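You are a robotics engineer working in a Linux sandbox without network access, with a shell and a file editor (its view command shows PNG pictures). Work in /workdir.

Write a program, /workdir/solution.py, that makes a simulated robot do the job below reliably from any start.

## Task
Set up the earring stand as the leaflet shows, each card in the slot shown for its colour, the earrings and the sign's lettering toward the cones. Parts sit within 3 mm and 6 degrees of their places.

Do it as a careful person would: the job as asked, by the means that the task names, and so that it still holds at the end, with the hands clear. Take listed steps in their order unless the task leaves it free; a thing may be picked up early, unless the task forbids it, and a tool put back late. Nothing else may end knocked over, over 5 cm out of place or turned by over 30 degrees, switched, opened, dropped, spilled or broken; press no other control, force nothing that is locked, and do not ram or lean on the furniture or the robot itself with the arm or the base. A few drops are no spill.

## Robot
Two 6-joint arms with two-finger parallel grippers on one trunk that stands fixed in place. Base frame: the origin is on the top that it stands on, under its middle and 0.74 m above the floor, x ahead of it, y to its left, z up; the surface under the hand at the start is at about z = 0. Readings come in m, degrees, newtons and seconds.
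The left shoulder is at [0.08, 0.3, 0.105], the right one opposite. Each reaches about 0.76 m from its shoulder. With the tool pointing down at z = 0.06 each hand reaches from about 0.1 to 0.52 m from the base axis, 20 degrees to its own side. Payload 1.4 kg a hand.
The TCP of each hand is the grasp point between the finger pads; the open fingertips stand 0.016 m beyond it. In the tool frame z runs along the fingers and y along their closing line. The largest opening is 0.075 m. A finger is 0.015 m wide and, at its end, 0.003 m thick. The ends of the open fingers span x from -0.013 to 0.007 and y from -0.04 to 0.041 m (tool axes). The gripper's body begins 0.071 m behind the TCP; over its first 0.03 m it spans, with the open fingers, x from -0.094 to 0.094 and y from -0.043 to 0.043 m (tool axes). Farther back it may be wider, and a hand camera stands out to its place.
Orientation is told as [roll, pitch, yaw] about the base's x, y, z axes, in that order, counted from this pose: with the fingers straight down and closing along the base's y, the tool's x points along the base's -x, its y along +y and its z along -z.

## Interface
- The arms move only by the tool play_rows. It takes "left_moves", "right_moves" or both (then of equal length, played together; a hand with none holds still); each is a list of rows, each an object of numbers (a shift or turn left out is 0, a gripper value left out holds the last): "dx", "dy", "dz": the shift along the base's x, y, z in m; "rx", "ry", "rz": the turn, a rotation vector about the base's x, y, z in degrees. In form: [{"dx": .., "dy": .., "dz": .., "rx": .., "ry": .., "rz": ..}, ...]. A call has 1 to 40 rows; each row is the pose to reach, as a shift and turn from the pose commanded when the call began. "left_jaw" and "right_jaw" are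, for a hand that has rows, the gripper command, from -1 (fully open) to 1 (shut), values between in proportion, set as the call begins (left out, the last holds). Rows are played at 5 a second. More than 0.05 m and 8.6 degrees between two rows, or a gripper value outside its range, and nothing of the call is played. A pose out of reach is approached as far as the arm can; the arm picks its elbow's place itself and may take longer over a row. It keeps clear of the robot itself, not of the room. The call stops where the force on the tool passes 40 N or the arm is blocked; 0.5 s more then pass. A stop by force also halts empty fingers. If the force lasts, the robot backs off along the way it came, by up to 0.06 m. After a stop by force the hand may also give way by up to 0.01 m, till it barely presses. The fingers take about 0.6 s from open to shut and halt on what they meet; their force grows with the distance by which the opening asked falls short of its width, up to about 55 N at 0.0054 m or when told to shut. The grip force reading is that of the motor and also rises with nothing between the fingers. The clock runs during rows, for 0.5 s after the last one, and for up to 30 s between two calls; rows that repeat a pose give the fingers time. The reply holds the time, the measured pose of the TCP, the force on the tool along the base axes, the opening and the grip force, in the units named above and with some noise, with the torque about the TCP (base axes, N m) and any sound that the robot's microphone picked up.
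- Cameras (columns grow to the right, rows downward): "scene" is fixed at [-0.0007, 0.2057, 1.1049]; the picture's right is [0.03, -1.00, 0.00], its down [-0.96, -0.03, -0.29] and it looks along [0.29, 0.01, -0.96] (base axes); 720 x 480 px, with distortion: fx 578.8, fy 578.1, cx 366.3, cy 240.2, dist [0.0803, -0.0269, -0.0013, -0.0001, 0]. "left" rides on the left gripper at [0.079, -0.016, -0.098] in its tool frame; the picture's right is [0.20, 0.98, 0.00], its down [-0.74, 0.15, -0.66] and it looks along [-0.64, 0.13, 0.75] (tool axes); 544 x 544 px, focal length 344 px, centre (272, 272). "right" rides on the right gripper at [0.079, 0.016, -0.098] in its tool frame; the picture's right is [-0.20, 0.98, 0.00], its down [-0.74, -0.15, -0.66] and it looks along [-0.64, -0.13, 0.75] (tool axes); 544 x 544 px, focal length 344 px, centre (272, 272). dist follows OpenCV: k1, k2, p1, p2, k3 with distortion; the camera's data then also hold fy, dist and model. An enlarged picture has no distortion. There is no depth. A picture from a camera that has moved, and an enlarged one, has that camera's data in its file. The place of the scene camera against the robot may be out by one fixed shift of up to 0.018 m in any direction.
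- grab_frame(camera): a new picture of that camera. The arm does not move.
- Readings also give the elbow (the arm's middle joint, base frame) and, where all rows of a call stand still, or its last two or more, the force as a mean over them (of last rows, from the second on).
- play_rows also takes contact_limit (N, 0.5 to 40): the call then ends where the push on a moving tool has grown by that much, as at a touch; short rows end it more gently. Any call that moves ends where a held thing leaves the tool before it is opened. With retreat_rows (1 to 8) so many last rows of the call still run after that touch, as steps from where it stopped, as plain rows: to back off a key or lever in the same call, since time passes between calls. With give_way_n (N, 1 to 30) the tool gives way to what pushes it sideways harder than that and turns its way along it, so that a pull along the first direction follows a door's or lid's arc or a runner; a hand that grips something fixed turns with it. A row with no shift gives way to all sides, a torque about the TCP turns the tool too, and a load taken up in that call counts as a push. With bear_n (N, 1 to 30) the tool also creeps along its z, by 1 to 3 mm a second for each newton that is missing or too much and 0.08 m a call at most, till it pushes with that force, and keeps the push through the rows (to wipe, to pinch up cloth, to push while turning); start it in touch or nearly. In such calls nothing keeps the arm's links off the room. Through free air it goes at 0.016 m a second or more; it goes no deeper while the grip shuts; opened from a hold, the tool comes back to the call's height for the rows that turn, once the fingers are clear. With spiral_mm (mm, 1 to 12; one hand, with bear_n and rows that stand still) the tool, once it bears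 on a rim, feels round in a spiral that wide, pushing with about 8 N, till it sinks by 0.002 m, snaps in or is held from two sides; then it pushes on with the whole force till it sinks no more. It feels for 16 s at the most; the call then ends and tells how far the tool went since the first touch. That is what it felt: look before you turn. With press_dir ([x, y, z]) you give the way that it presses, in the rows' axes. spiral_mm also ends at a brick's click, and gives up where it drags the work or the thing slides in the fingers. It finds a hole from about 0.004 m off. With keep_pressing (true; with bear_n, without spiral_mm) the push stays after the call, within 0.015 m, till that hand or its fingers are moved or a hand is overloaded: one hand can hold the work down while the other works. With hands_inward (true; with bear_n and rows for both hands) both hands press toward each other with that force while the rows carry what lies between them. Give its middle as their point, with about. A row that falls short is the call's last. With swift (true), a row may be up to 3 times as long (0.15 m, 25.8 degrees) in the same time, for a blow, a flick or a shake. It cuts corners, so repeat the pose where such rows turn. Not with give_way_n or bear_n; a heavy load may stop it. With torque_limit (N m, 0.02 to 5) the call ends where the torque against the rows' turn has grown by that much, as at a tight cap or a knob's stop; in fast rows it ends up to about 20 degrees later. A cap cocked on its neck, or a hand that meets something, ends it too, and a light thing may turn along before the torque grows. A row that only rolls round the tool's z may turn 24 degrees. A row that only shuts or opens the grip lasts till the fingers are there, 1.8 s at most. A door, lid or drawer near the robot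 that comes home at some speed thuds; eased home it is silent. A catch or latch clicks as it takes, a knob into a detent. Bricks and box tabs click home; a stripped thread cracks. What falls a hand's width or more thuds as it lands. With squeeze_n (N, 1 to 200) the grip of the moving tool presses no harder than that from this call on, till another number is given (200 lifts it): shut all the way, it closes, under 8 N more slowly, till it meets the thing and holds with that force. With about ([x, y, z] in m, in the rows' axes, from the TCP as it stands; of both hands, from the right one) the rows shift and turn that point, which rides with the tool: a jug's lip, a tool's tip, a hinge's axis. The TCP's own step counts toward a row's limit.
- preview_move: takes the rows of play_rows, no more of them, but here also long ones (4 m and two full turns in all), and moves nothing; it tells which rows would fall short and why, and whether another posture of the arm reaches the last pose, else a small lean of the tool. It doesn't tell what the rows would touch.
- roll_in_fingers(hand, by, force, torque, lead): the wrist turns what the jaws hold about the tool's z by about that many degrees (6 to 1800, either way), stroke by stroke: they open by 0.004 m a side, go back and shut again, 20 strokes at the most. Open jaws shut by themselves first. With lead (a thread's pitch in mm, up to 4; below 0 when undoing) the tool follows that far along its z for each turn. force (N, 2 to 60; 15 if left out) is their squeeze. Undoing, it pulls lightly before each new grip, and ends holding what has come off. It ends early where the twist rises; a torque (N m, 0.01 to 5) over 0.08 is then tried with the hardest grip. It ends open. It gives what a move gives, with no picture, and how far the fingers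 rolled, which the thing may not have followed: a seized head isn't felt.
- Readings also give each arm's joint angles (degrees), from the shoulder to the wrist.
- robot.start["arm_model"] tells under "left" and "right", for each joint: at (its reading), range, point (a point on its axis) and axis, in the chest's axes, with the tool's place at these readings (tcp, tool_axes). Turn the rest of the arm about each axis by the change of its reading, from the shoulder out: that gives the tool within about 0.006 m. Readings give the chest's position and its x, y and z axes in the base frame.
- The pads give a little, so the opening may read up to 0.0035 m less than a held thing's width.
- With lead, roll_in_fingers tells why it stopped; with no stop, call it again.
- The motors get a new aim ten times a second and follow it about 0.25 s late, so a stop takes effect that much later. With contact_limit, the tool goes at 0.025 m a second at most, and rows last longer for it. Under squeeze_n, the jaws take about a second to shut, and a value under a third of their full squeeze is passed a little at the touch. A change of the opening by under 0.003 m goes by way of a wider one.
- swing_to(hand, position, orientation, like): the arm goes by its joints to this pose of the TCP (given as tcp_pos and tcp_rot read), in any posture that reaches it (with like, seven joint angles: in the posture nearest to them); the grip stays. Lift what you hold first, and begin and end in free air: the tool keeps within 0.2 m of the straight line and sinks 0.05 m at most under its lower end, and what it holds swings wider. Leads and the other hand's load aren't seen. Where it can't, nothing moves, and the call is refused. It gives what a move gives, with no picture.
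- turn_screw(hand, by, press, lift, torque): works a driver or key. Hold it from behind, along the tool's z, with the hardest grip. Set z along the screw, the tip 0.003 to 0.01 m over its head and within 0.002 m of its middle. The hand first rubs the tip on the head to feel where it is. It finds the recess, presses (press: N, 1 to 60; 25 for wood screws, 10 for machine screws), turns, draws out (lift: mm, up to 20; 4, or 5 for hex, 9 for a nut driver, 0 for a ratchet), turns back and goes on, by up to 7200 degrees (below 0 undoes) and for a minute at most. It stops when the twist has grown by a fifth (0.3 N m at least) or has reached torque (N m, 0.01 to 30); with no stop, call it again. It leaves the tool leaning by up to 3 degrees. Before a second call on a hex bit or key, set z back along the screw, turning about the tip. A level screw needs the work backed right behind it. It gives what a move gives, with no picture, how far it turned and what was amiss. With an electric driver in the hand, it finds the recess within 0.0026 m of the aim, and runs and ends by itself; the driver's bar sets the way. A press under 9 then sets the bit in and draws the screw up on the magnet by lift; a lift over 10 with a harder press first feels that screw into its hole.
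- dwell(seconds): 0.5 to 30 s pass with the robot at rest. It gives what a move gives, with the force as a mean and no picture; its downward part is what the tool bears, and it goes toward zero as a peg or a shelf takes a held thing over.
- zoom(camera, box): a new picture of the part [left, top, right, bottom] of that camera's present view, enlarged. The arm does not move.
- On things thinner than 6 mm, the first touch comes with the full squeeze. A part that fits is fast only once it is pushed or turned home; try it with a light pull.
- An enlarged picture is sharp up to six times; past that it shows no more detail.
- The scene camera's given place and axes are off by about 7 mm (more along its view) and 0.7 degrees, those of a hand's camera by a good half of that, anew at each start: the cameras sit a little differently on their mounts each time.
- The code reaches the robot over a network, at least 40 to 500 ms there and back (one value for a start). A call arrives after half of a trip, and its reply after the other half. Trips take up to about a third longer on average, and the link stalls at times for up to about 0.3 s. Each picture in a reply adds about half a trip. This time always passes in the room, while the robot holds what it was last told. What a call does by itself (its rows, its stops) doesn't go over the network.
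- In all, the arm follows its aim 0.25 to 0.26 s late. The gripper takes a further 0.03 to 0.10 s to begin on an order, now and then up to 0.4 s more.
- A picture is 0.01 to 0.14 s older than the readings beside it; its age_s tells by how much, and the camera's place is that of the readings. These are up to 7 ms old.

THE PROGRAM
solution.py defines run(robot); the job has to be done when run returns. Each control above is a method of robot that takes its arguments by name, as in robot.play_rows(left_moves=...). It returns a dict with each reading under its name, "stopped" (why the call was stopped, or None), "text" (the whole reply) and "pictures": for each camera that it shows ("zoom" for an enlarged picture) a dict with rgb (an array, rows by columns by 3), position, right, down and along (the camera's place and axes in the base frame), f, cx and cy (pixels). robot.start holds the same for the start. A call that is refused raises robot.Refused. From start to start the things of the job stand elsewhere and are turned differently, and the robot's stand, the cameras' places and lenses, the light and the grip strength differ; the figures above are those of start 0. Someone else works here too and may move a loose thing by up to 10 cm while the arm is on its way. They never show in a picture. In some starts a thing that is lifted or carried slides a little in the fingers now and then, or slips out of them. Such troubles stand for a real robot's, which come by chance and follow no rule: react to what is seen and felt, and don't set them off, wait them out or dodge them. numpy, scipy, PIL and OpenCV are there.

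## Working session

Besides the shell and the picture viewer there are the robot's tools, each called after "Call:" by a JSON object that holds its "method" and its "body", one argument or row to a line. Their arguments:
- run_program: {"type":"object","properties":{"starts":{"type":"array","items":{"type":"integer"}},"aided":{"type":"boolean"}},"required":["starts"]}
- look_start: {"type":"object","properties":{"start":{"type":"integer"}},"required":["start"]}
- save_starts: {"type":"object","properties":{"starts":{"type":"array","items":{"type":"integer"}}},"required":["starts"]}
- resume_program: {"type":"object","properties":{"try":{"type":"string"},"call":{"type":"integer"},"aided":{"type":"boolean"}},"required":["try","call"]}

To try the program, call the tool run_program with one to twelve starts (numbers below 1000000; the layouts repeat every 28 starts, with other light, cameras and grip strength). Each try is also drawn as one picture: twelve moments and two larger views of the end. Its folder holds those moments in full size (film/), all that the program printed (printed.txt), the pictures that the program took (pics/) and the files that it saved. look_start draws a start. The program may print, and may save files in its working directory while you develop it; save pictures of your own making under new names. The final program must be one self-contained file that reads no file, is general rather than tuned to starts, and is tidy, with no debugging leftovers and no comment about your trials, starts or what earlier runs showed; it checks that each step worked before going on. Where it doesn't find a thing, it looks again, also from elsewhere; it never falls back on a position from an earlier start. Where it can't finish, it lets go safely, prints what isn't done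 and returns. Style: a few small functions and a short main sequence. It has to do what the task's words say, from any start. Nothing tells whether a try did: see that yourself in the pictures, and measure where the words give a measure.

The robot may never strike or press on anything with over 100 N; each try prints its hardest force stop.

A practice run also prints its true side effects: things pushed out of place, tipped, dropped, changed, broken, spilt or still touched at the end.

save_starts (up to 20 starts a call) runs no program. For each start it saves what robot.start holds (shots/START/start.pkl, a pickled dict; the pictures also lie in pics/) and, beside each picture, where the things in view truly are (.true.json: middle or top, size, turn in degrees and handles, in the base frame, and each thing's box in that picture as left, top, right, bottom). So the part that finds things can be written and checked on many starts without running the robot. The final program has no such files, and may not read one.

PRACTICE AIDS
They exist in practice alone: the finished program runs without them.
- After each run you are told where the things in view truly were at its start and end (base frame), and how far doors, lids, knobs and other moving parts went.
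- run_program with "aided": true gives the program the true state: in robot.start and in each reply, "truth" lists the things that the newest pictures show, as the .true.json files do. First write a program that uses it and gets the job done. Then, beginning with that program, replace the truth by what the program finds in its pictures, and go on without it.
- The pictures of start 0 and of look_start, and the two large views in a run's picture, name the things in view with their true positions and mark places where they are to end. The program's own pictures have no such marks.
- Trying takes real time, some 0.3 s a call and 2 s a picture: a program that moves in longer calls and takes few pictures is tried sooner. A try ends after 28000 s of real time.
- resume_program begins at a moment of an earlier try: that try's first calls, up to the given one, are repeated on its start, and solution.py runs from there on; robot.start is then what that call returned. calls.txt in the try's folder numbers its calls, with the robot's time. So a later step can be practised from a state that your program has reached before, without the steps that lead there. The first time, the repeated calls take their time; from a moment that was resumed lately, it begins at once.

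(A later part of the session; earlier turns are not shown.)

```bash
cd /workdir/src; cat p3_*.py p4_*.py
```

```text
# ---------------------------------------------------------------- what is known

class Belief:
    """The small errors of all poses, with their covariance."""

    def __init__(self):
        self.x, self.cov = np.zeros(0), np.zeros((0, 0))

    def add(self, spread):
        self.x = np.r_[self.x, np.zeros(len(spread))]
        self.cov = block_diag(self.cov, np.diag(np.square(spread)))
        return slice(len(self.x) - len(spread), len(self.x))

    def fade(self, block, keep, spread):
        """Keeps a share of what is known about a block, and adds new doubt to it."""
        self.x[block] *= keep
        self.cov[block] *= keep
        self.cov[:, block] *= keep
        self.cov[block, block] += np.diag(np.square(spread))

    def saved(self):
        return self.x.copy(), self.cov.copy()

    def root(self):
        values, vectors = np.linalg.eigh(self.cov)
        return (vectors * np.sqrt(abs(values)))[:, values > 1e-12]


class Thing:
    """Something whose pose is known, more or less, against a parent: another thing, an arm or the room."""

    def __init__(self, belief, name, shape=None):
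        self.belief, self.name, self.shape = belief, name, shape
        self.block = belief.add(np.zeros(6))
        self.parent = self.pivot = self.rest = None
        self.eyes = []

    def put(self, parent, pivot, spread, rest=EYE):
        """Its pose becomes parent, pivot, an error of that spread, rest."""
        self.parent, self.pivot, self.rest, self.eyes = parent, pivot, rest, []
        self.belief.fade(self.block, 0, spread * UNITS)
        return self

    def doubt(self, spread):
        self.belief.fade(self.block, 1, spread * UNITS)

    def found(self):
        return self.pivot is not None and (not isinstance(self.parent, Thing) or self.parent.found())

    def confirmed(self):
        """Whether it has been seen from two different places."""
        return self.found() and len(self.eyes) > 1 and np.ptp(self.eyes, axis=0).max() > 0.08

    def middle(self):
        return apply(self.pose(), self.shape.middle[None])[0]

    def frame(self):
        return (self.parent.pose() if self.parent else EYE) @ self.pivot

    def pose(self):
        return self.frame() @ twist(self.belief.x[self.block]) @ self.rest

    def motion(self):
        """How the thing moves in the room with each of the belief's errors."""
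        M = self.parent.motion() if self.parent else np.zeros((6, len(self.belief.x)))
        M[:, self.block] += adjoint(self.frame() @ shift(*self.belief.x[self.block][:3]))
        return M


DOWN = np.diag([-1.0, 1, -1, 1])
UPPER_ARM, FOREARM, WRIST, TOOL = 0.264, 0.2523, 0.074, shift(0.044, 0, 0.1662)
JOINT_AXES = (2, 1, 1, 1, 0, 2)
JOINT_LOW, JOINT_HIGH = np.array([-148, -88, 2, -88, -88, -118]), np.array([148, 118, 175, 88, 88, 118])
MASSES = ((1, (0, 0, 0.13), 1.3), (2, (0.13, 0, 0), 0.9), (3, (0, 0, -0.04), 0.7), (5, (0, 0, -0.07), 0.9))
USUAL_SAG, PLAY, FULL_OPENING = np.array([0, 0.1, 0.1, 0.5, 0.6, 0.3]), 0.1, 0.075
BLADE = ((15.3, -5, 6.2, 2.5), (-13, -27.1, 7.1, 7), (-51, -54.4, 8.3, 21.5))


def finger_shape(sign):
    cuts = [box((back, front), (0, sign * thick), [z]) for z, back, front, thick in BLADE]
    return Shape((BLACK, [np.vstack(cuts[:2]), np.vstack(cuts[1:])]),
                 (None, [box((-97, 10), (-sign * 4, sign * 27), (-46, -88)), box((-97, 10), (0, -sign * 42), (-55, -88))]))


def hand_spheres(side):
    """Rows of x, y, z, radius and the share of the opening by which each moves, in the tool's axes."""
    blade = ((14.5, -7, 3), (10, -11, 3.6), (5, -16, 4.2), (-1, -21, 5), (-8, -27, 6), (-16, -34, 8.5),
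             (-25, -45, 12.5), (-36, -60, 17), (-48, -90, 23), (-60, -96, 25))
    fingers = [(x, sign * t / 2, z, t / 2, sign * 500) for sign in (1, -1) for z, back, t in blade
               for x in np.linspace(back + t / 2, 7 - t / 2, int((7 - back - t) / max(t, 9)) + 2)]
    body = [(x, y, -78, 15, 0) for x in np.linspace(-83, -4, 4) for y in np.linspace(-32, 32, 4)]
    camera = [(88, -16 * side, -107, 22, 0)] + [(x, -side * (x + 44) / 8, x / 9 - 121, 9, 0) for x in range(-5, 75, 13)]
    motor = [(-80, 0, -98, 19, 0)] + [(-44, 0, z, 34, 0) for z in (-105, -135, -166)]
    return np.array(fingers + body + camera + motor) * MM


LINK_SPHERES = ((0, (-20, 0, -60), 52), (0, (0, 0, 0), 55), (1, (0, 0, 70), 40), (1, (0, 0, 125), 40),
                (1, (0, 0, 185), 42), (2, (0, 0, 0), 58), (2, (55, 0, 25), 52), (2, (110, 0, 14), 40),
                (2, (160, 0, 9), 40), (2, (210, 0, 4), 40), (3, (0, 0, 0), 48), (3, (45, 0, -45), 38), (3, (60, 0, -74), 38))


def joint_frames(side, q):
    """The frames after each of the six joints of an ideal arm, and that of its tool."""
    steps = (shift(0.06, 0.3 * side, 0.105) @ rot("z", q[..., 0]), shift(0.02) @ rot("y", q[..., 1]),
             shift(z=UPPER_ARM) @ rot("y", q[..., 2] - 103.76), shift(FOREARM) @ rot("y", q[..., 3] - 76.24),
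             shift(z=-WRIST) @ rot("x", q[..., 4]), rot("z", q[..., 5]), DOWN @ TOOL)
    frames = [steps[0]]
    for step in steps[1:]:
        frames.append(frames[-1] @ step)
    return frames


def joint_angles(side, T):
    """The joint angles of an ideal arm for tool poses T; NaN where it can't reach."""
    wrist = (T @ inv(TOOL))[..., :3, 3] - [0.06, 0.3 * side, 0.105]
    heading = np.arctan2(wrist[..., 1], wrist[..., 0]) / RAD
    M = rot("z", -heading) @ T @ DOWN
    pitch = np.arctan2(M[..., 0, 2], M[..., 2, 2])
    out = np.hypot(wrist[..., 0], wrist[..., 1]) - 0.02 + WRIST * np.sin(pitch)
    up = wrist[..., 2] + WRIST * np.cos(pitch)
    cos = (out ** 2 + up ** 2 - UPPER_ARM ** 2 - FOREARM ** 2) / (2 * UPPER_ARM * FOREARM)
    bend = np.arccos(np.where(abs(cos) <= 1, cos, np.nan))
    shoulder = (np.arctan2(out, up) - np.arctan2(FOREARM * np.sin(bend), UPPER_ARM + FOREARM * np.cos(bend))) / RAD
    elbow = bend / RAD + 13.76
    return np.stack([heading, shoulder, elbow, pitch / RAD + 180 - shoulder - elbow,
                     -np.arcsin(np.clip(M[..., 1, 2], -1, 1)) / RAD, np.arctan2(M[..., 1, 0], M[..., 1, 1]) / RAD], -1)


def joint_room(q):
    """How many degrees each posture keeps from the joints' ends."""
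    return np.nan_to_num(np.minimum(q - JOINT_LOW, JOINT_HIGH - q).min(-1), nan=-99)


def weight_torques(side, q):
    frames = joint_frames(side, q)
    torques = np.zeros(q.shape)
    for link, place, mass in MASSES:
        point = (frames[link] @ np.r_[place, 1])[..., :3]
        for joint, F in enumerate(frames[:link + 1]):
            lever, axis = point - F[..., :3, 3], F[..., :3, JOINT_AXES[joint]]
            torques[..., joint] += 9.81 * mass * (lever[..., 0] * axis[..., 1] - lever[..., 1] * axis[..., 0])
    return torques


def camera_pose(picture):
    T = shift(*picture["position"])
    T[:3, :3] = Rotation.from_matrix(np.transpose([picture[k] for k in ("right", "down", "along")])).as_matrix()
    return T


class Arm:
    """An arm as its motors read it (q), and what is known of the errors of these readings."""

    def __init__(self, belief, name, start):
        self.belief, self.name, self.side = belief, name, 1 if name == "left" else -1
        self.base = Thing(belief, name).put(None, shift(0.06, 0.3 * self.side, 0), (7, 7, 4, 0.7, 0.7, 0.7),
                                            shift(-0.06, -0.3 * self.side, 0))
        self.zero = belief.add(np.array([1, 1, 1.5, 2, 2, 2]) * RAD)
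        self.sag = belief.add(np.array([0, 0.1, 0.1, 0.4, 0.4, 0.4]) * RAD)
        self.play = belief.add(np.full(6, 0.1 * RAD))
        self.wander = belief.add(np.full(6, 0.1 * RAD))
        self.fingers = [Thing(belief, "finger", finger_shape(sign)).put(self, EYE, np.zeros(6)) for sign in (1, -1)]
        self.hand = hand_spheres(self.side)
        self.q, self.slack, self.load = None, np.zeros(6), None
        self.friction, self.bias, self.barred = np.array([0.2, 0.25, 0.25, 0.2, 0.2, 0.1]), np.zeros(6), []
        self.read(start)
        self.aim = self.reading
        self.camera = Thing(belief, name).put(self, inv(self.reading) @ camera_pose(start["pictures"][name]),
                                              (2.5, 3, 5, 0.3, 0.3, 0.3))

    def read(self, reply):
        roll, pitch, yaw = reply[self.name + "_tcp_rot"]
        self.reading = shift(*reply[self.name + "_tcp_pos"]) @ rot("z", yaw) @ rot("y", pitch) @ rot("x", roll) @ DOWN
        self.opening = reply[self.name + "_opening"]
        for sign, finger in zip((1, -1), self.fingers):
            finger.pivot = shift(y=sign * self.opening / 2)
        q = joint_angles(self.side, self.reading)
        moved = q - (q if self.q is None else self.q)
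        keep = np.exp(-norm(moved) / 25)
        self.belief.fade(self.wander, keep, np.full(6, 0.1 * RAD * np.sqrt(1 - keep ** 2)))
        self.q, self.slack = q, np.clip(self.slack + moved / PLAY, -1, 1)
        self.torques, self.memo = weight_torques(self.side, q), (None, None)

    def errors(self, torques):
        """By how many degrees the joints truly lie off their readings."""
        x = self.belief.x / RAD
        return x[self.zero] + (USUAL_SAG + x[self.sag]) * torques + x[self.play] * self.slack + x[self.wander]

    def frames(self, q=None):
        """The true frames of joints and tool at readings q, or now."""
        if q is not None:
            return list(self.base.pose() @ joint_frames(self.side, q + self.errors(weight_torques(self.side, q))))
        if self.memo[0] != self.belief.x.tobytes():
            self.memo = self.belief.x.tobytes(), self.frames(self.q)
        return self.memo[1]

    def pose(self):
        return self.frames()[-1]

    def solve(self, T):
        """The readings at which the tool truly is at poses T."""
        q = joint_angles(self.side, inv(self.base.pose()) @ T)
        return q - self.errors(weight_torques(self.side, q - self.errors(self.torques)))

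    def motion(self):
        M = self.base.motion()
        turns = np.transpose([adjoint(F)[:, 3 + axis] for F, axis in zip(self.frames(), JOINT_AXES)])
        M[:, self.zero] = M[:, self.wander] = turns
        M[:, self.sag], M[:, self.play] = turns * self.torques, turns * self.slack
        return M

    def hand_points(self, opening):
        return self.hand[:, :3] + np.multiply.outer(opening, self.hand[:, 4:] * [0, 1, 0])

    def spheres(self, q=None, opening=None, load=None):
        """Middles and radii of spheres that cover the links, the hand and a load of points in the tool's axes."""
        frames, load = self.frames(q), np.zeros((0, 3)) if load is None else load
        middles = [apply(frames[link], np.array([place]) * MM) for link, place, _ in LINK_SPHERES]
        middles += [apply(frames[-1], points) for points in (self.hand_points(self.opening if opening is None else opening), load)]
        return np.concatenate(middles, -2), np.r_[[radius * MM for *_, radius in LINK_SPHERES], self.hand[:, 3], np.zeros(len(load))]

# ---------------------------------------------------------------- seeing

Edges = namedtuple("Edges", "points pixels normals owners")
Guess = namedtuple("Guess", "pose spread score", defaults=[1])
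GOOD_MATCH = 0.6


class View:
    """A picture, with the camera that took it and the things that may show in it."""

    def __init__(self, picture, camera, things, arms):
        self.image, self.camera = picture["rgb"].astype(np.float32), camera
        self.f, self.centre = picture["f"], np.array([picture["cx"], picture["cy"]]) - 0.5
        self.size, self.things, self.arms = np.array(self.image.shape[1::-1]), things, arms

    def project(self, points):
        return self.f * points[..., :2] / np.maximum(points[..., 2:], 1e-3) + self.centre

    def rays(self, pixels):
        return np.c_[(pixels - self.centre) / self.f, np.ones(len(pixels))]

    def inside(self, pixels, rim=0):
        return ((pixels >= rim) & (pixels < self.size - 1 - rim)).all(-1)

    def eye(self):
        return self.camera.pose()[:3, 3]

    def blocked(self, points, berth=0.0):
        return behind_arms(self.eye(), self.camera.parent, self.arms, points, berth)

    def scene(self):
        """Each thing that has a place, with its pose in the camera's axes."""
        back = inv(self.camera.pose())
        return {thing: back @ thing.pose() for thing in self.things if thing.found()}

    def render(self, scene, pixels):
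        """The depth, colour and surface normal to expect at these pixels."""
        rays = self.rays(pixels)
        depth, colour, normal = np.full(len(rays), np.inf), np.full(rays.shape, np.nan), np.zeros(rays.shape)
        for thing, T in scene.items():
            far, face = thing.shape.cast(-T[:3, 3] @ T[:3, :3], rays @ T[:3, :3])
            k = far < depth
            depth[k], colour[k] = far[k], thing.shape.colours[face[k]]
            normal[k] = thing.shape.planes[face[k], :3] @ T[:3, :3].T
        return depth, colour, normal


def sample(image, pixels):
    flat = pixels.reshape(-1, pixels.shape[-2], 2).astype(np.float32)
    values = cv2.remap(image, flat, None, cv2.INTER_LINEAR, borderMode=cv2.BORDER_REPLICATE)
    return values.reshape(pixels.shape[:-1] + image.shape[2:])


def behind_arms(eye, own, arms, points, berth=0.0):
    """Which points of the room the arms hide from an eye that may ride on one of them."""
    far = norm(points - eye, axis=1)
    hidden = np.zeros(len(points), bool)
    for arm in arms:
        middles, radii = arm.spheres()
        k = radii > (0.035 if arm is own else 0.008)
        along = (points - eye) @ (middles[k] - eye).T / far[:, None]
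        aside = ((middles[k] - eye) ** 2).sum(1) - along ** 2
        hidden |= ((aside < (radii[k] + berth) ** 2) & (along > 0) & (along < far[:, None])).any(1)
    return hidden


def outline(view, scene, things, step=7):
    """Points on those edges of the things that should show in the picture."""
    points, directions, owners = [], [], []
    for index, thing in enumerate(things):
        T, edges = scene[thing], thing.shape.edges
        first, second = [((inv(T)[:3, 3] - edges[:, 0]) * edges[:, k]).sum(1) > 0 for k in (2, 3)]
        edges = edges[np.where((edges[:, 2] * edges[:, 3]).sum(1) < 0.8, first | second, first != second)]
        a, b = apply(T, edges[:, 0]), apply(T, edges[:, 1])
        counts = (3 * norm(b - a, axis=1) * view.f / np.maximum((a + b)[:, 2] / 2, 0.1) / step).astype(int) + 1
        k = np.repeat(np.arange(len(counts)), counts)
        share = (np.arange(len(k)) - (np.cumsum(counts) - counts)[k] + 0.5) / counts[k]
        points.append(a[k] + share[:, None] * (b - a)[k])
        directions.append((b - a)[k] / counts[k, None])
        owners.append(np.full(len(k), index))
    P, D, owners = np.vstack(points), np.vstack(directions), np.concatenate(owners)
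    normals = (D[:, :2] * P[:, 2:] - P[:, :2] * D[:, 2:])[:, ::-1] * [1, -1]
    lengths = norm(normals, axis=1) + 1e-12
    run = np.cumsum(view.f * lengths / np.maximum(P[:, 2], 0.02) ** 2) // step
    edges = Edges(P, view.project(P), normals / lengths[:, None], owners)
    edges = some(edges, (P[:, 2] > 0.02) & view.inside(edges.pixels, 3) & (np.diff(run, prepend=0) > 0))
    depth, colour, normal = [np.split(v, 2) for v in view.render(scene, astride(edges, 0.05))]
    with np.errstate(invalid="ignore"):
        crease = (abs(depth[0] - depth[1]) > MM) | ((normal[0] * normal[1]).sum(1) < 0.8)
    alike = (colour[0] == colour[1]).all(1)
    front = (crease | ~alike) & (abs(np.minimum(*depth) - edges.points[:, 2]) < MM)
    edges, alike = some(edges, front), alike[front]
    alone = np.equal(*np.split(view.render(scene, astride(edges, 3))[1], 2)).all(1)
    return some(edges, (alone | ~alike) & ~view.blocked(apply(view.camera.pose(), edges.points), 0.003))


def some(edges, which):
    return Edges(*[column[which] for column in edges])


def astride(edges, pixels):
    return np.vstack([edges.pixels + pixels * edges.normals, edges.pixels - pixels * edges.normals])


def stress_hue(logs):
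    return logs @ np.float32(2 * np.eye(3) - 1 / 3)


def contrast(view, scene, edges, pixels):
    """The step in log colour to expect across each edge point, whatever the shading; what is unknown counts as grey."""
    a, b = np.split(np.log(view.render(scene, astride(edges, pixels))[1] + 15), 2)
    hue = np.nan_to_num(a - a.mean(1, keepdims=True)) - np.nan_to_num(b - b.mean(1, keepdims=True))
    light = np.nan_to_num((a - b).mean(1, keepdims=True))
    return 2 * hue + light - np.clip(light, -0.25, 0.25)


def sensitivity(view, things, edges, root):
    """How each edge point moves and turns, and its edge shifts in the picture, with the belief's modes."""
    back, own = adjoint(inv(view.camera.pose())), view.camera.motion()
    motion = np.array([back @ (thing.motion() - own) @ root for thing in things])[edges.owners]
    P = edges.points
    across = np.c_[edges.normals, -(edges.normals * P[:, :2]).sum(1) / P[:, 2]] * view.f / P[:, 2:]
    return motion, np.einsum("nk,nkm->nm", np.c_[across, np.cross(P, across)], motion)


def agreement(seen, expected):
    """How well steps in log colour agree with the expected ones, from about 0 to 1."""
    size = norm(expected, axis=-1)
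    sure = np.clip(size / 0.5 - 0.3, 0, 1)
    strength = np.sqrt(np.einsum("...k,...k", seen, seen))
    along = np.einsum("...nk,nk->...n", seen, (expected / (size[:, None] + 1e-9)).astype(np.float32))
    return sure * np.maximum(along, -0.05) / (strength + 0.15 + 0.2 * size) + (1 - sure) * 0.4 * strength / (strength + 0.2)


def coarse_fit(view, scene, things, edges, root):
    """The mix of the belief's modes that lays the edges best on the picture, by annealed random search."""
    edges = some(edges, rng.permutation(len(edges.points))[:240])
    motion, slopes = sensitivity(view, things, edges, root)
    _, spread, modes = np.linalg.svd(slopes / np.sqrt(len(slopes)), full_matrices=False)
    if spread[0] < 0.8:
        return np.zeros(root.shape[1])
    count = min(9, (spread > 0.4).sum())
    spread, modes = spread[:count], modes[:count]
    motion = np.moveaxis(motion @ modes.T, -1, 0)
    moves = (motion[..., :3] + np.cross(motion[..., 3:], edges.points)).astype(np.float32)
    turns, points = motion[..., 3:].astype(np.float32), edges.points.astype(np.float32)
    width = np.clip(norm(spread) / 3, 1.5, 9)
    trials = rng.normal(size=(int(np.clip(40 * norm(spread) ** 1.5, 300, 2500)), count))
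    trials[0] = 0
    while True:
        expected = contrast(view, scene, edges, width)
        image = stress_hue(np.log(cv2.GaussianBlur(view.image, (0, 0), 0.4 * width) + 15))
        for _ in range(2):
            move, turn = [np.tensordot(trials.astype(np.float32), part, 1) for part in (moves, turns)]
            pixels = view.project(points + move + np.cross(turn, move) / 2)
            steps = sample(image, pixels + width * edges.normals) - sample(image, pixels - width * edges.normals)
            score = np.where(view.inside(pixels), agreement(steps, expected), 0.15).mean(1) - 0.003 * (trials ** 2).sum(1)
            best = trials[np.argsort(-score)[:30]]
            noise = rng.normal(size=(400, count)) / np.sqrt(2 + (spread / (0.7 * width)) ** 2)
            trials = np.vstack([best, best[(rng.random(400) ** 2 * 30).astype(int)] + noise])
        if width <= 1.5:
            return best[0] @ modes
        width = max(1.5, width * 0.6)


def measure(view, edges, expected, reach):
    """How far from each edge point, along its normal, the picture has such an edge, and how plainly."""
    places = np.arange(-reach - 1.5, reach + 1.6, 0.5)
    line = edges.pixels + places[:, None, None] * edges.normals
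    profile = sum(sample(view.image, line + aside * edges.normals[:, ::-1] * [1, -1]) for aside in range(-3, 4, 2)) / 4
    steps, places = stress_hue((profile[4:] - profile[:-4]) / (profile.mean(0) + 15)), places[2:-2]
    size, strength = norm(expected, axis=1), norm(steps, axis=2)
    cosine = np.einsum("tnk,nk->tn", steps, expected) / (size * strength + 1e-9)
    steps = strength * np.where(size > 0.35, np.clip(4 * cosine, 0, 1), 1)
    peaks = np.where((steps[1:-1] >= steps[2:]) & (steps[1:-1] > steps[:-2]), steps[1:-1], 0)
    k = (peaks * np.exp(-(places[1:-1, None] / reach) ** 2)).argmax(0)
    each = np.arange(len(k))
    a, b, c = steps[k, each], steps[k + 1, each], steps[k + 2, each]
    weights = np.clip((peaks[k, each] - 0.04) / 0.2, 0, 1)
    return np.where(weights > 0, places[k + 1] + 0.25 * (c - a) / np.maximum(2 * b - a - c, 1e-6), 0), weights


def align(view, things, search=True):
    """Corrects the belief by the things' edges. Tells of each thing that should show how well it matched."""
    belief = view.camera.belief
    before, root, scene = belief.x.copy(), belief.root(), view.scene()
    edges, step = outline(view, scene, things), 7
    if len(edges.points) < 60:
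        edges, step = outline(view, scene, things, 3), 3
    if len(edges.points) < 10:
        return {}
    mix = coarse_fit(view, scene, things, edges, root) if search else np.zeros(root.shape[1])
    for reach in (3, 2):
        belief.x = before + root @ mix
        scene = view.scene()
        edges = outline(view, scene, things, step)
        if len(edges.points) < 10:
            belief.x = before
            return {}
        expected = contrast(view, scene, edges, 1.5)
        offsets, weights = measure(view, edges, expected, reach)
        slopes = sensitivity(view, things, edges, root)[1]
        offsets += slopes @ mix
        counts = np.bincount(edges.owners, minlength=len(things))
        trust = weights / (0.3 + (0.25 * MM * view.f / edges.points[:, 2]) ** 2) / (7 / step + counts[edges.owners] / 60)
        for width in (2, 1.2, 0.8, 0.6):
            weighted = slopes.T * trust / (1 + ((offsets - slopes @ mix) / width) ** 2) ** 2
            mix = np.linalg.solve(weighted @ slopes + np.eye(len(mix)), weighted @ offsets)
    plain = np.clip(norm(expected, axis=1) / 0.6, 0.15, 1)
    tolerance = np.maximum(1, 0.4 * MM * view.f / edges.points[:, 2])
    found = (weights > 0.2) & (abs(offsets - slopes @ mix) < tolerance)
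    due, met = [np.bincount(edges.owners, w, len(things)) for w in (plain, plain * found)]
    match = met / (due + 1e-9)
    enough = due + counts / 2 >= 10
    weighted = weighted * ((match > GOOD_MATCH) & enough)[edges.owners]
    gain = inv(weighted @ slopes + np.eye(len(mix)))
    belief.x, belief.cov = before + root @ gain @ weighted @ offsets, root @ gain @ root.T
    return {thing: match[i] for i, thing in enumerate(things) if enough[i]}



def tone(logs):
    """Log colours weighted so that hue counts much and shade little."""
    return logs @ (3 * np.eye(3) - 2.6 / 3)


def patches(view, colour):
    """For every other pixel, how far it differs from the expected toward this colour, and the place that it shows."""
    seen = np.log(cv2.GaussianBlur(view.image, (0, 0), 0.8)[::2, ::2] + 15)
    pixels = np.indices(seen.shape[:2]).reshape(2, -1)[::-1].T * 2.0
    depth, expected, _ = view.render(view.scene(), pixels)
    places = apply(view.camera.pose(), view.rays(pixels) * depth.clip(0, 9)[:, None])
    near = in_reach(places) & ~np.isnan(expected[:, 0]) & ~view.blocked(places)
    share, seen, expected = np.zeros(len(pixels), np.float32), seen.reshape(-1, 3), np.log(expected + 15)
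    for usual in np.unique(expected[near], axis=0):
        k, step = (expected == usual).all(1), tone(np.log(np.add(colour, 15)) - usual)
        off = tone(seen[k] - np.median(seen[k & near], axis=0))
        share[k] = off @ step / (step @ step + 0.05) * np.exp(-(norm(off - step, axis=1) / 0.8) ** 2)
    return share.clip(0, 1.5) * ~view.blocked(places), places


def in_reach(points):
    return (abs(points[..., :2] - [0.35, 0.1]) < [0.35, 0.75]).all(-1)


def rim(shape, berth):
    """Points on a shape's outer edges, the normals of their faces, and points that far inside and outside."""
    a, b, first, second = np.moveaxis(shape.edges, 1, 0)
    run = np.cumsum(norm(b - a, axis=1) * norm(first - second, axis=1).clip(0.6, None))
    k = np.searchsorted(run, np.linspace(0, run[-1], 400, endpoint=False))
    points, normals = a[k] + (np.arange(400)[:, None] * 0.618 % 1) * (b - a)[k], np.array([first[k], second[k]])
    out = berth * normals.sum(0) / (1 + (normals[0] * normals[1]).sum(1, keepdims=True))
    k = np.flatnonzero((shape.distance(points + out / 9) > berth / 10) & (shape.distance(points + 2 * normals[0] * berth) > berth))
    k = k[::len(k) // 100 + 1]
    return points[k], normals[:, k], np.array([points - out, points + out])[:, k]


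def hunt(view, thing, count=5):
    """Guesses at where the thing rests, from unexpected patches of its colour and shape in the picture."""
    shape, (share, places) = thing.shape, patches(view, thing.shape.colour)
    eye, back, sizes = view.eye(), inv(view.camera.pose()), shape.high - shape.low
    k = np.flatnonzero((share > 0.15) & (places[:, 2] < 0.04) & in_reach(places))
    if not len(k):
        return []
    k, ways = rng.choice(k, 20000, p=share[k] ** 2 / np.sum(share[k] ** 2)), rng.integers(len(thing.rests), size=20000)
    rests = np.array([rest.pose for rest in thing.rests]) @ shift(*shape.middle)
    heights = np.where(places[k, 2] < 0.004, 0, places[k, 2]) + rests[ways, 2, 3]
    rests[:, :3, 3] = 0
    middles = places[k] + (eye - places[k]) * ((heights - places[k, 2]) / (eye[2] - places[k, 2]))[:, None]
    trials = np.c_[middles, rng.uniform(*thing.headings, len(k)), ways]
    image = np.pad(share.reshape((view.size[1] + 1) // 2, -1), 1)

    def centred(trials):
        return shift(*trials[:, :3].T) @ rot("z", trials[:, 3]) @ rests[trials[:, 4].astype(int)]

    for berth in np.median(sizes) * np.array([0.2, 0.15, 0.12, 0.1]) / (1 + np.median(sizes) / 0.3):
        points, normals, pairs = rim(shape, berth)
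        poses = centred(trials)
        T = (back @ poses @ shift(*-shape.middle)).astype(np.float32)
        eyes = -np.einsum("nji,nj->ni", T[:, :3, :3], T[:, :3, 3])
        shows = np.not_equal(*[eyes @ normal.T > (points * normal).sum(1) for normal in normals])
        inner, outer = [sample(image, view.project(apply(T, side.astype(np.float32))) / 2 + 1) for side in pairs]
        scores = (shows * (np.tanh(4 * (inner - outer)) + 0.5 * inner.clip(0, 0.7))).sum(1) / (shows.sum(1) + 1)
        order, best, end = np.argsort(-scores), [], np.diag(sizes / 2)[[sizes.argmax()]]
        ends = apply(poses, end)[:, 0]
        while len(order) and len(best) < 5 * count:
            best.append(order[0])
            order = order[(abs(apply(inv(poses[order[0]]), ends[order]) - end) / (sizes + 0.01)).max(1) > 0.25]
        guesses = [Guess(poses[i] @ shift(*-shape.middle), thing.rests[int(trials[i, 4])].spread, scores[i]) for i in best]
        trials = np.repeat(trials[best], 100, axis=0)
        noise = rng.normal(size=(len(trials), 4)) * rng.random((len(trials), 1)) * (np.arange(len(trials)) % 100 > 0)[:, None]
        trials[:, [0, 1, 3]] += noise[:, :3] * berth * [1.5, 1.5, 3 / sizes.max() / RAD]
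        trials[:, :2] += centred(trials)[:, :2, sizes.argmax()] * noise[:, 3:] * sizes.max() / 8
    return [guess for guess in guesses if guess.score > 0.3 and not overlaps(view, thing, guess.pose)][:count]


def overlaps(view, thing, pose):
    """Whether the thing at that pose would run into another."""
    for other in view.things:
        if other.found() and other is not thing and other.shape.colour:
            T = inv(other.pose()) @ pose
            if min(other.shape.distance(apply(T, thing.shape.grid)).min(), thing.shape.distance(apply(inv(T), other.shape.grid)).min()) < -0.005:
                return True
    return False


def lay(thing, pose, spread):
    """Puts a thing at a pose in the room, with doubt about its middle."""
    pivot = shift(*apply(pose, thing.shape.middle[None])[0])
    return thing.put(None, pivot, np.array(spread), inv(pivot) @ pose)


def shown(view, thing):
    """The share of a thing that is in the picture and not behind an arm."""
    points = apply(thing.pose(), thing.shape.grid)
    local = apply(inv(view.camera.pose()), points)
    return np.mean(view.inside(view.project(local)) & (local[:, 2] > 0.02) & ~view.blocked(points))


def best_fit(view, thing, guesses):
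    """The guess that matches the picture best, refined and scored anew. The belief stays as it was."""
    belief, fits = thing.belief, [Guess(None, None, 0)]
    kept = (*belief.saved(), thing.parent, thing.pivot, thing.rest, thing.eyes)
    for pose, spread, score in guesses:
        belief.x, belief.cov = kept[0].copy(), 0 * kept[1]
        match = align(view, [lay(thing, pose, spread)]).get(thing, 0)
        fits.append(Guess(thing.pose(), spread, match * min(1, 0.4 + 0.7 * shown(view, thing)) * min(1, 0.6 + 0.5 * score)))
    belief.x, belief.cov, thing.parent, thing.pivot, thing.rest, thing.eyes = kept
    return max(fits, key=lambda fit: fit.score)


def spot(view, thing, guesses=()):
    """Places a thing if it shows in the picture."""
    fit = best_fit(view, thing, [*guesses, *hunt(view, thing)])
    if fit.score > GOOD_MATCH:
        align(view, [lay(thing, fit.pose, (60, 60, *fit.spread[2:5], 15 * bool(fit.spread[5])))], search=False)
        thing.eyes = [view.eye()]
    return fit.score
```

```bash
cd /workdir/src; cat p5_*.py p6_*.py
```

```text
# ---------------------------------------------------------------- planning

Grip = namedtuple("Grip", "pose width cost")
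Way = namedtuple("Way", "cost path gap floor")
LINKS = len(LINK_SPHERES)
JOINT_REACH = np.array([0.35, 0.35, 0.3, 0.22, 0.17, 0.1]) * RAD
BERTH, OPEN, FAR = 0.014, 0.022, 0.04
BACKING = shift(z=[0, -0.015, -0.035, -0.06])
REACHES = np.cumsum(np.linspace(0.003, 0.009, 16))


def gauge(bench, arm, load=None, skip=()):
    """A function that tells for postures how far the arm, with a load of points in the tool's axes, keeps from all else."""
    things = [(thing.shape, inv(thing.pose()).astype(np.float32)) for thing in bench.placed()
              if thing.parent is not arm and thing not in skip]
    others, widths = bench.other(arm).spheres()

    def clearance(q, opening=None):
        middles, radii = arm.spheres(q, opening, load)
        middles, radii = middles.astype(np.float32), radii.astype(np.float32)
        gaps = (norm(middles[:, LINKS:, None] - middles[:, None, :6], axis=-1) - radii[LINKS:, None] - radii[:6]).min((1, 2))
        points, sizes = middles[:, 2:].reshape(-1, 3), np.tile(radii[2:], len(q))
        rows, owners = np.ascontiguousarray(points.T), np.arange(len(points)) // (len(radii) - 2)
        gaps = np.minimum.reduce([np.minimum(2 * (gaps - 0.016), FAR)] + [norm((q - posture) * JOINT_REACH, axis=1) / 2 - 0.005 for posture in arm.barred])
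        for shape, back in things:
            local = back[:3, :3] @ rows + back[:3, 3:]
            outside = np.maximum(np.float32(shape.low[:, None]) - local, local - np.float32(shape.high[:, None])).max(0)
            near = np.flatnonzero((outside - sizes).reshape(len(q), -1) < gaps[:, None])
            if len(near):
                np.minimum.at(gaps, owners[near], shape.distance(local[:, near].T) - sizes[near])
        if bench.other(arm) not in skip:
            near = np.flatnonzero((cdist(points, others[:LINKS]).min(1) < 0.16) | (norm(points - others[LINKS:].mean(0), axis=1) < 0.25))
            np.minimum.at(gaps, owners[near], (cdist(points[near], others) - widths).min(1) - sizes[near])
        return gaps

    return clearance


def lazy_route(costs, verify, patience):
    """The cheapest chain from node 0 to node 1, where verify gives a link's true cost once it is needed."""
    verified = set()
    for _ in range(patience):
        before = dijkstra(costs, indices=0, return_predecessors=True)[1]
        if before[1] < 0:
            return None
        chain = [1]
        while chain[0]:
            chain.insert(0, before[chain[0]])
        links = [link for link in zip(chain, chain[1:]) if link not in verified]
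        if not links:
            return chain
        for link in links:
            costs[link] = verify(*link)
            verified.add(link)
    return None


def straight(a, b):
    """Postures on the way between two, a few millimetres apart."""
    return np.linspace(a, b, int(norm((b - a) * JOINT_REACH) / 0.007) + 2)


def random_postures(count):
    return rng.uniform([-110, -75, 30, -70, -75, -112], [110, 60, 165, 85, 75, 112], (count, 6))


def exits(clearance, arm, q, count=40):
    """Short ways from a posture out into the open, the best first; they are made of straight moves of the tool."""
    def rank(cost, gap):
        return cost - 30 * np.minimum(gap, OPEN) - (gap > OPEN)

    gap = clearance(q[None])[0]
    ways = [Way(0, q[None], gap, min(gap - 0.001, 0.7 * gap, BERTH))]
    for stage in range(5):
        if stage and sum(way.gap > OPEN for way in ways) > 2:
            break
        for way in sorted(ways, key=lambda way: rank(way.cost * rng.random(), way.gap) - 0.01 * stage * len(way.path) * rng.random())[:3]:
            T, moves = arm.frames(way.path[-1])[-1], rng.normal(size=(count, 6)) * rng.random((count, 1)) * [1, 1, 1, 3, 3, 3]
            share = rng.random(count)
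            moves[:5], share[:5] = 0, np.linspace(0, 1, 5)
            moves[:, :3] += np.outer(share, [0, 0, 1]) - np.outer(1 - share, T[:3, 2])
            moves /= norm(moves * [1, 1, 1, 0.1, 0.1, 0.1], axis=1, keepdims=True)
            steps = (moves[:, None] * REACHES[:, None]).reshape(-1, 6)
            lines = arm.solve(shift(*T[:3, 3]) @ twist(steps) @ shift(*-T[:3, 3]) @ T)
            gaps, k = np.full(len(lines), -1.0), joint_room(lines) > min(1, joint_room(q))
            gaps[k] = clearance(lines[k])
            for line, row in zip(lines.reshape(count, -1, 6), gaps.reshape(count, -1)):
                free = np.logical_and.accumulate(row >= np.maximum(way.floor, 0.5 * np.maximum.accumulate(row.clip(None, OPEN))))
                lengths = norm(np.diff(np.vstack([way.path[-1:], line[free]]), axis=0) * JOINT_REACH, axis=1)
                costs = way.cost + np.cumsum(lengths * hardship(row[free]))
                if free.any() and lengths.max() < 0.05:
                    ways += [Way(costs[end], np.vstack([way.path, line[:end + 1]]), row[end], max(way.floor, 0.5 * min(row[end], OPEN)))
                             for end in {np.argmin(rank(costs * weight, row[free])) for weight in (1, -0.1 * (row[free].max() < OPEN) + 0.001)}]
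    return sorted(ways, key=lambda way: rank(way.cost, way.gap))[:25]


def hardship(gaps):
    return 0.06 / (np.maximum(gaps, 0) + 0.003)


def load_points(arm):
    return arm.load and apply(inv(arm.pose()) @ arm.load.pose(), arm.load.kind.filling)


def find_path(bench, arm, goal):
    """Postures from the present one to the goal that keep clear of everything, and their clearances."""
    clearance = gauge(bench, arm, load_points(arm))
    direct = straight(arm.q, goal)
    gaps = clearance(direct)
    if gaps[-1] < -0.001:
        raise Trouble("the goal is blocked")
    if gaps.min() > 0.025 or len(direct) < 14 and gaps.min() > gaps[[0, -1]].min() - 0.0007:
        return direct, gaps
    ways = [exits(clearance, arm, q) for q in (arm.q, goal)]
    doors = ways[0] + ways[1]

    def verify(i, j):
        if i == 0 or j == 1:
            return costs[i, j]
        way = straight(nodes[i], nodes[j])
        needed = np.minimum(0.8 * room[[i, j]] + 0.2 * cdist(way * JOINT_REACH, scaled[[i, j]]), BERTH).min(1)
        for k in (slice(len(way) % 5, None, 5), slice(None))[len(way) < 12:]:
            gaps = clearance(way[k])
            if (gaps < needed[k]).any():
                away = norm(scaled - way[k][np.argmin(gaps - needed[k])] * JOINT_REACH, axis=1)
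                costs[:] += 0.4 * np.exp((lengths - away - away[:, None]) / 0.012)
                return np.inf
        return lengths[i, j] * hardship(gaps).mean() + 0.01

    for count in (50, 200):
        blend = arm.q + rng.random((2 * count, 1)) * (goal - arm.q)
        blend += rng.random((2 * count, 1)) * (random_postures(2 * count) * [0, 1, 1, 1, 1, 1] + blend * [1, 0, 0, 0, 0, 0] - blend)
        raised = arm.solve(shift(z=np.linspace(0.03, 0.2, 8))[:, None] @ arm.frames(np.array([way[0][1][-1] for way in ways]))[-1])
        nodes = np.vstack([raised.reshape(-1, 6), blend, random_postures(count)])
        nodes = nodes[joint_room(nodes) > 1]
        nodes = np.vstack([arm.q, goal, *[door[1][-1] for door in doors], nodes[clearance(nodes) > OPEN]])
        scaled, room = nodes * JOINT_REACH, clearance(nodes)
        lengths = cdist(scaled, scaled)
        costs = lengths * (1.5 + lengths) + lengths.clip(0, 0.1) * (hardship(room) + hardship(room)[:, None]) + 0.01
        costs[:2], costs[:, :2] = np.inf, np.inf
        costs[0, 2:2 + len(ways[0])] = [door[0] + 0.001 for door in ways[0]]
        costs[2 + len(ways[0]):2 + len(doors), 1] = [door[0] + 0.001 for door in ways[1]]
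        chain = lazy_route(costs, verify, 6 * count)
        if chain:
            path = np.vstack([doors[chain[1] - 2][1]] + [straight(nodes[i], nodes[j])[1:] for i, j in zip(chain[1:], chain[2:-1])]
                             + [doors[chain[-2] - 2][1][-2::-1]])
            return path, clearance(path)
    raise Trouble("no free way was found")


def grips(shape, *groups):
    """All ways to hold a shape, from groups of (closing axis, width, cost, points to close on)."""
    turns = (rot("y", np.arange(0, 360, 15))[:, None] @ rot("z", [0, 180]) @ DOWN).reshape(-1, 4, 4)
    hand, found = hand_spheres(1), []
    for axes, width, cost, points in groups:
        spheres = apply(BACKING, hand[:, :3] + hand[:, 4:] * [0, (width + 3) * MM, 0])
        for point in np.array(points) * MM:
            poses = shift(*point) @ axes @ turns
            for stage in spheres:
                gaps = shape.distance(apply(poses, stage).reshape(-1, 3)).reshape(-1, len(hand)) - hand[:, 3]
                poses = poses[gaps.min(1) > MM]
            found += [(pose, width * MM, cost + 8 * norm(point - shape.middle)) for pose in poses]
    return Grip(*map(np.array, zip(*found)))


def pose_costs(bench, arm, part, grip, poses, rise):
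    """How awkward it is to hold the part at these poses by these grips and to raise it from there."""
    tools = poses @ grip.pose
    q = arm.solve(np.array([tools, shift(z=rise) @ tools, tools @ shift(z=-0.04)]))
    room = np.minimum(joint_room(q), np.nan_to_num(q[..., 2]) - 22)
    costs = np.where(room[:2].min(0) > 2, np.clip(12 - room[:2].min(0), 0, None) / 4 + (room[2] < 2), np.inf)
    clearance = gauge(bench, arm, skip=(part, bench.other(arm)))
    for which, weight in ((0, 1), (1, 0.5), (2, 0.5)):
        k = np.flatnonzero(np.isfinite(costs) & (room[which] > 0))
        if len(k):
            gaps = clearance(q[which, k], grip.width[k] + 0.008)
            costs[k] += weight * np.clip(0.014 - gaps, 0, None) / 0.006
            costs[k[gaps < 0.0015]] += 3 if which == 2 else np.inf
    return costs


def sight_costs(arm, part, grip):
    """How badly the hand's own camera sees the part's mating points with these grips."""
    points = apply(inv(grip.pose @ arm.camera.pivot), part.kind.mates)
    slopes = points[..., :2] / np.maximum(points[..., 2:], 1e-3)
    return 1.5 * ((abs(slopes) > 0.72).any(-1) | (slopes[..., 1] > 0.25)).mean(-1)


def seat_costs(bench, arm, part, grip, seats):
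    """For each grip the cost of its best way into one of the seats, and the seat and the part's pose in it."""
    best, choice = np.full(len(grip.pose), np.inf), [None] * len(grip.pose)
    for seat in seats:
        for turn, extra in part.kind.turns:
            k = np.flatnonzero(best > extra)
            costs = extra + pose_costs(bench, arm, part, pick(grip, k), bench.plinth.pose() @ seat.pose @ turn, part.kind.rise)
            for i, cost in zip(k, costs):
                if cost < best[i]:
                    best[i], choice[i] = cost, (seat, turn)
    slant = 1 + grip.pose[:, 2, 2]
    return best + 2 * slant + sight_costs(arm, part, grip), choice


def pick(grip, which):
    return Grip(*[column[which] for column in grip])


def hands_gap(giver, held, taker, wanted, every=1):
    """The gap between a hand that holds a part and one that comes for it, for each pair of grips."""
    a = apply(held.pose, giver.hand_points(held.width + 0.008))[..., ::every, :]
    b = apply(wanted.pose, taker.hand_points(wanted.width + 0.008))[..., ::every, :]
    radii = giver.hand[::every, 3, None] + taker.hand[::every, 3]
    return np.array([(cdist(b.reshape(-1, 3), one).reshape(len(b), -1, len(one)) - radii.T).min((1, 2)) for one in a])


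def meeting(bench, part, giver, held, wanted):
    """A posture in which the giver can pass the part to the other hand's grip, and its cost."""
    taker = bench.other(giver)
    leaving, coming = [Grip(grip.pose @ BACKING, np.full(len(BACKING), grip.width + 0.008), 0) for grip in (held, wanted)]
    gaps = hands_gap(giver, leaving, taker, coming)
    if min(gaps[0].min(), gaps[:, 0].min()) < 0.005:
        return None, np.inf
    own, tools = giver.offers
    tools = tools @ inv(held.pose) @ wanted.pose
    k = np.flatnonzero(joint_room(joint_angles(taker.side, tools)) > 5)
    own, tools = own[k], tools[k]
    other, back = taker.solve(tools), taker.solve(tools @ shift(z=-0.045))
    room = np.minimum.reduce([joint_room(own), joint_room(other), joint_room(back), np.nan_to_num(other[:, 2]) - 25])
    for i in [i for i in np.argsort(-room)[:12] if room[i] > 5]:
        load = apply(inv(held.pose), part.kind.filling)
        skip = part, giver, taker
        (a, ra), (b, rb) = giver.spheres(own[i], held.width), taker.spheres(other[i], wanted.width)
        between = cdist(a, b) - ra[:, None] - rb
        gap = min(between[:LINKS].min(), between[:, :LINKS].min(), (cdist(apply(giver.frames(own[i])[-1], load), b) - rb)[:, :LINKS].min(),
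                  gauge(bench, giver, load, skip)(own[[i]], held.width)[0],
                  gauge(bench, taker, None, skip)(np.array([other[i], back[i]]), wanted.width + 0.02).min())
        if gap > 0.02:
            return own[i], max(15 - room[i], 0) / 10 + max(0.02 - between.min(), 0) / 0.02
    return None, np.inf


Step = namedtuple("Step", "arm grip meeting")


def plan_route(bench, part, seats):
    """The grips by which the part gets from where it is into a seat: the steps, the seat and the cost."""
    every, holder = part.kind.grips, part.parent if part.parent in bench.arms else None
    nodes, starts, ends, choices = [], [], [], []
    for arm in bench.arms:
        grip = every
        if arm is holder:
            grip = Grip(*map(np.concatenate, zip(every, pick(Grip(inv(part.pose()) @ arm.pose(), np.array(arm.width), np.array(0)), None))))
        start = np.full(len(grip.pose), np.inf)
        if arm is holder:
            start[-1] = 0
        elif not holder:
            start = pose_costs(bench, arm, part, grip, part.pose(), part.lift) + grip.cost
        end, choice = seat_costs(bench, arm, part, grip, seats)
        luck = 3 * rng.random(len(start))
        keep = np.unique(np.r_[[np.argmin(start + end)], np.argsort(start + luck)[:50],
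                               np.argsort(end + grip.cost + luck)[:50], np.argsort(grip.cost + luck)[:50]])
        nodes.append(pick(grip, keep))
        starts.append(start[keep])
        ends.append(end[keep])
        choices += [choice[i] for i in keep]
    steps = [None, None] + [(arm, pick(grip, i)) for arm, grip in zip(bench.arms, nodes) for i in range(len(grip.pose))]
    costs, split = np.full((len(steps),) * 2, np.inf), 2 + len(starts[0])
    costs[0, 2:], costs[2:, 1] = np.concatenate(starts) + 0.01, np.concatenate(ends) + 0.01
    if (costs[0] + costs[:, 1]).min() > 8:
        passing = np.where(hands_gap(bench.arms[0], nodes[0], bench.arms[1], nodes[1], 4) > 0.008, 7.0, np.inf)
        costs[2:split, split:], costs[split:, 2:split] = passing + nodes[1].cost, passing.T + nodes[0].cost
    meetings = {}

    def verify(i, j):
        if i == 0 or j == 1:
            return costs[i, j]
        meetings[i, j], extra = meeting(bench, part, steps[i][0], steps[i][1], steps[j][1])
        return costs[i, j] + extra - 1

    chain = lazy_route(costs, verify, 600)
    if not chain:
        return None, None, np.inf
    route = [Step(*steps[j], meetings.get((i, j))) for i, j in zip(chain, chain[1:-1])]
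    return route, choices[chain[-2] - 2], sum(costs[link] for link in zip(chain, chain[1:]))


# ---------------------------------------------------------------- the bench

class Kind:
    """What all parts of a sort have in common."""

    def __init__(self, shape, holds, mates, depth, turns, play, rub=(1.5, 4, 1.5, 6), tip=0):
        self.filling, self.grips = shape.filling(0.014), grips(shape, *holds)
        self.mates, self.depth, self.rise = np.array(mates) * MM, depth * MM, (depth + 5) * MM
        self.turns, self.play, self.rub, self.tip = turns, np.array(play), rub, tip


def part_kinds():
    x, y, z = rot("z", 90), EYE, rot("x", 90)
    side_points = [(0, 48, h) for h in (152, 130, 108)] + [(0, 52, 85), (0, 52, 55), (0, 52, 25), (0, 30, 78), (0, 10, 70),
                                                           (0, -6, 78), (0, -6, 52), (0, -38, 24), (0, -54, 26), (0, 0, -6)]
    along = range(-100, 101, 20)
    card_points = [(a, 0, h) for a in (-16, 0, 16) for h in (62, 2)] + [(a, 0, h) for a in (-22, 22) for h in (57, 9)]
    leans = [(EYE, 0), (rot("x", 4), 1), (rot("x", -4), 1)]
    return {
        "side": Kind(SIDE, [(x, 6, 0, side_points)], [(0, -47.5, -15), (0, 42.5, -15)], 15, [(EYE, 0)], (0.4, 0.7, 0.3, 0.3, 1, 0.4), (4, 6, 8), 5),
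        "rail": Kind(RAIL, [(y, 22, 0, [(a, 0, h) for a in along for h in (21, 5)]),
                            (z, 26, 2, [(a, b, 13) for a in along for b in (-8, 8)])],
                     [(a, 0, 0) for a in SIDE_X], 15, [(EYE, 0), (rot("z", 180), 0)], (0.8, 0.6, 0.5, 1, 0.2, 0.3)),
        "card": Kind(CARDS["red"], [(y, 1.5, 0, card_points), (x, 48, 3, [(0, b, h) for b in (-11, 0, 11) for h in (20, 40, 58)]),
                                    (z, 64, 4, [(0, b, 32) for b in (-12, 12)])],
                     [(-24, 0, 0), (24, 0, 0)], 12, leans, (1, 0.7, 0.5, 4, 0.4, 1)),
        "sign": Kind(SIGN, [(y, 4, 0, [(a, 0, h) for a in range(-120, 121, 20) for h in (40, 8)]),
                            (z, 48, 3, [(a, b, 24) for a in along for b in (-11, 0, 11)])],
                     [(a, 0, 0) for a in SIDE_X], 20, [(EYE, 0)], (0.8, 0.5, 0.5, 2, 0.2, 0.3)),
        "cone": Kind(CONE, [(rot("z", a), 28, 0, [(0, 0, h) for h in (10, 16, 23)]) for a in range(0, 180, 30)],
                     [(0, 0, 0)], 14, [(EYE, 0)], (1, 1, 0.3, 0.5, 0.5, 0)),
    }


FIXTURES = Shape((None, [lathe([(60, 0), (60, 60), (32, 110)]), lathe([(30, 0), (30, 1000)])]
                  + [box((15, 105), span(y, 204), (0, 14)) for y in (-300, 300)]))


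class Bench:
    """The robot and the things before it."""

    def __init__(self, robot):
        self.robot, self.belief, self.things = robot, Belief(), []
        self.arms = [Arm(self.belief, name, robot.start) for name in ("left", "right")]
        for arm in self.arms:
            q = random_postures(120000)
            tools = joint_frames(arm.side, q)[-1]
            near = (abs(tools[:, :3, 3] - [0.3, 0, 0.27]) < [0.15, 0.16, 0.15]).all(1)
            arm.offers = q[near], tools[near]
        self.overview = robot.start["pictures"]["scene"]
        self.camera = Thing(self.belief, "scene").put(None, camera_pose(self.overview), (9, 9, 13, 0.7, 0.7, 0.7))
        self.table = self.add("table", TABLE).put(None, EYE, np.zeros(6))
        self.add("fixtures", FIXTURES).put(None, EYE, np.zeros(6))
        self.plinth, self.leaflet = self.add("plinth", PLINTH), self.add("leaflet", LEAFLET)
        self.part_board, self.card_board = self.add("part board", PART_BOARD), self.add("card board", CARD_BOARD)
        kinds = part_kinds()
        self.sides, self.rails, self.cones = [[self.add(name, shape, kinds[name]) for _ in range(2)]
                                              for name, shape in (("side", SIDE), ("rail", RAIL), ("cone", CONE))]
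        self.sign = self.add("sign", SIGN, kinds["sign"])
        self.cards = {colour: self.add(colour + " card", shape, kinds["card"]) for colour, shape in CARDS.items()}

    def add(self, name, shape, kind=None):
        thing = Thing(self.belief, name, shape)
        thing.kind, thing.lift = kind, 0.015
        self.things.append(thing)
        return thing

    def placed(self):
        return [thing for thing in self.things if thing.pivot is not None]

    def other(self, arm):
        return self.arms[arm is self.arms[0]]
```

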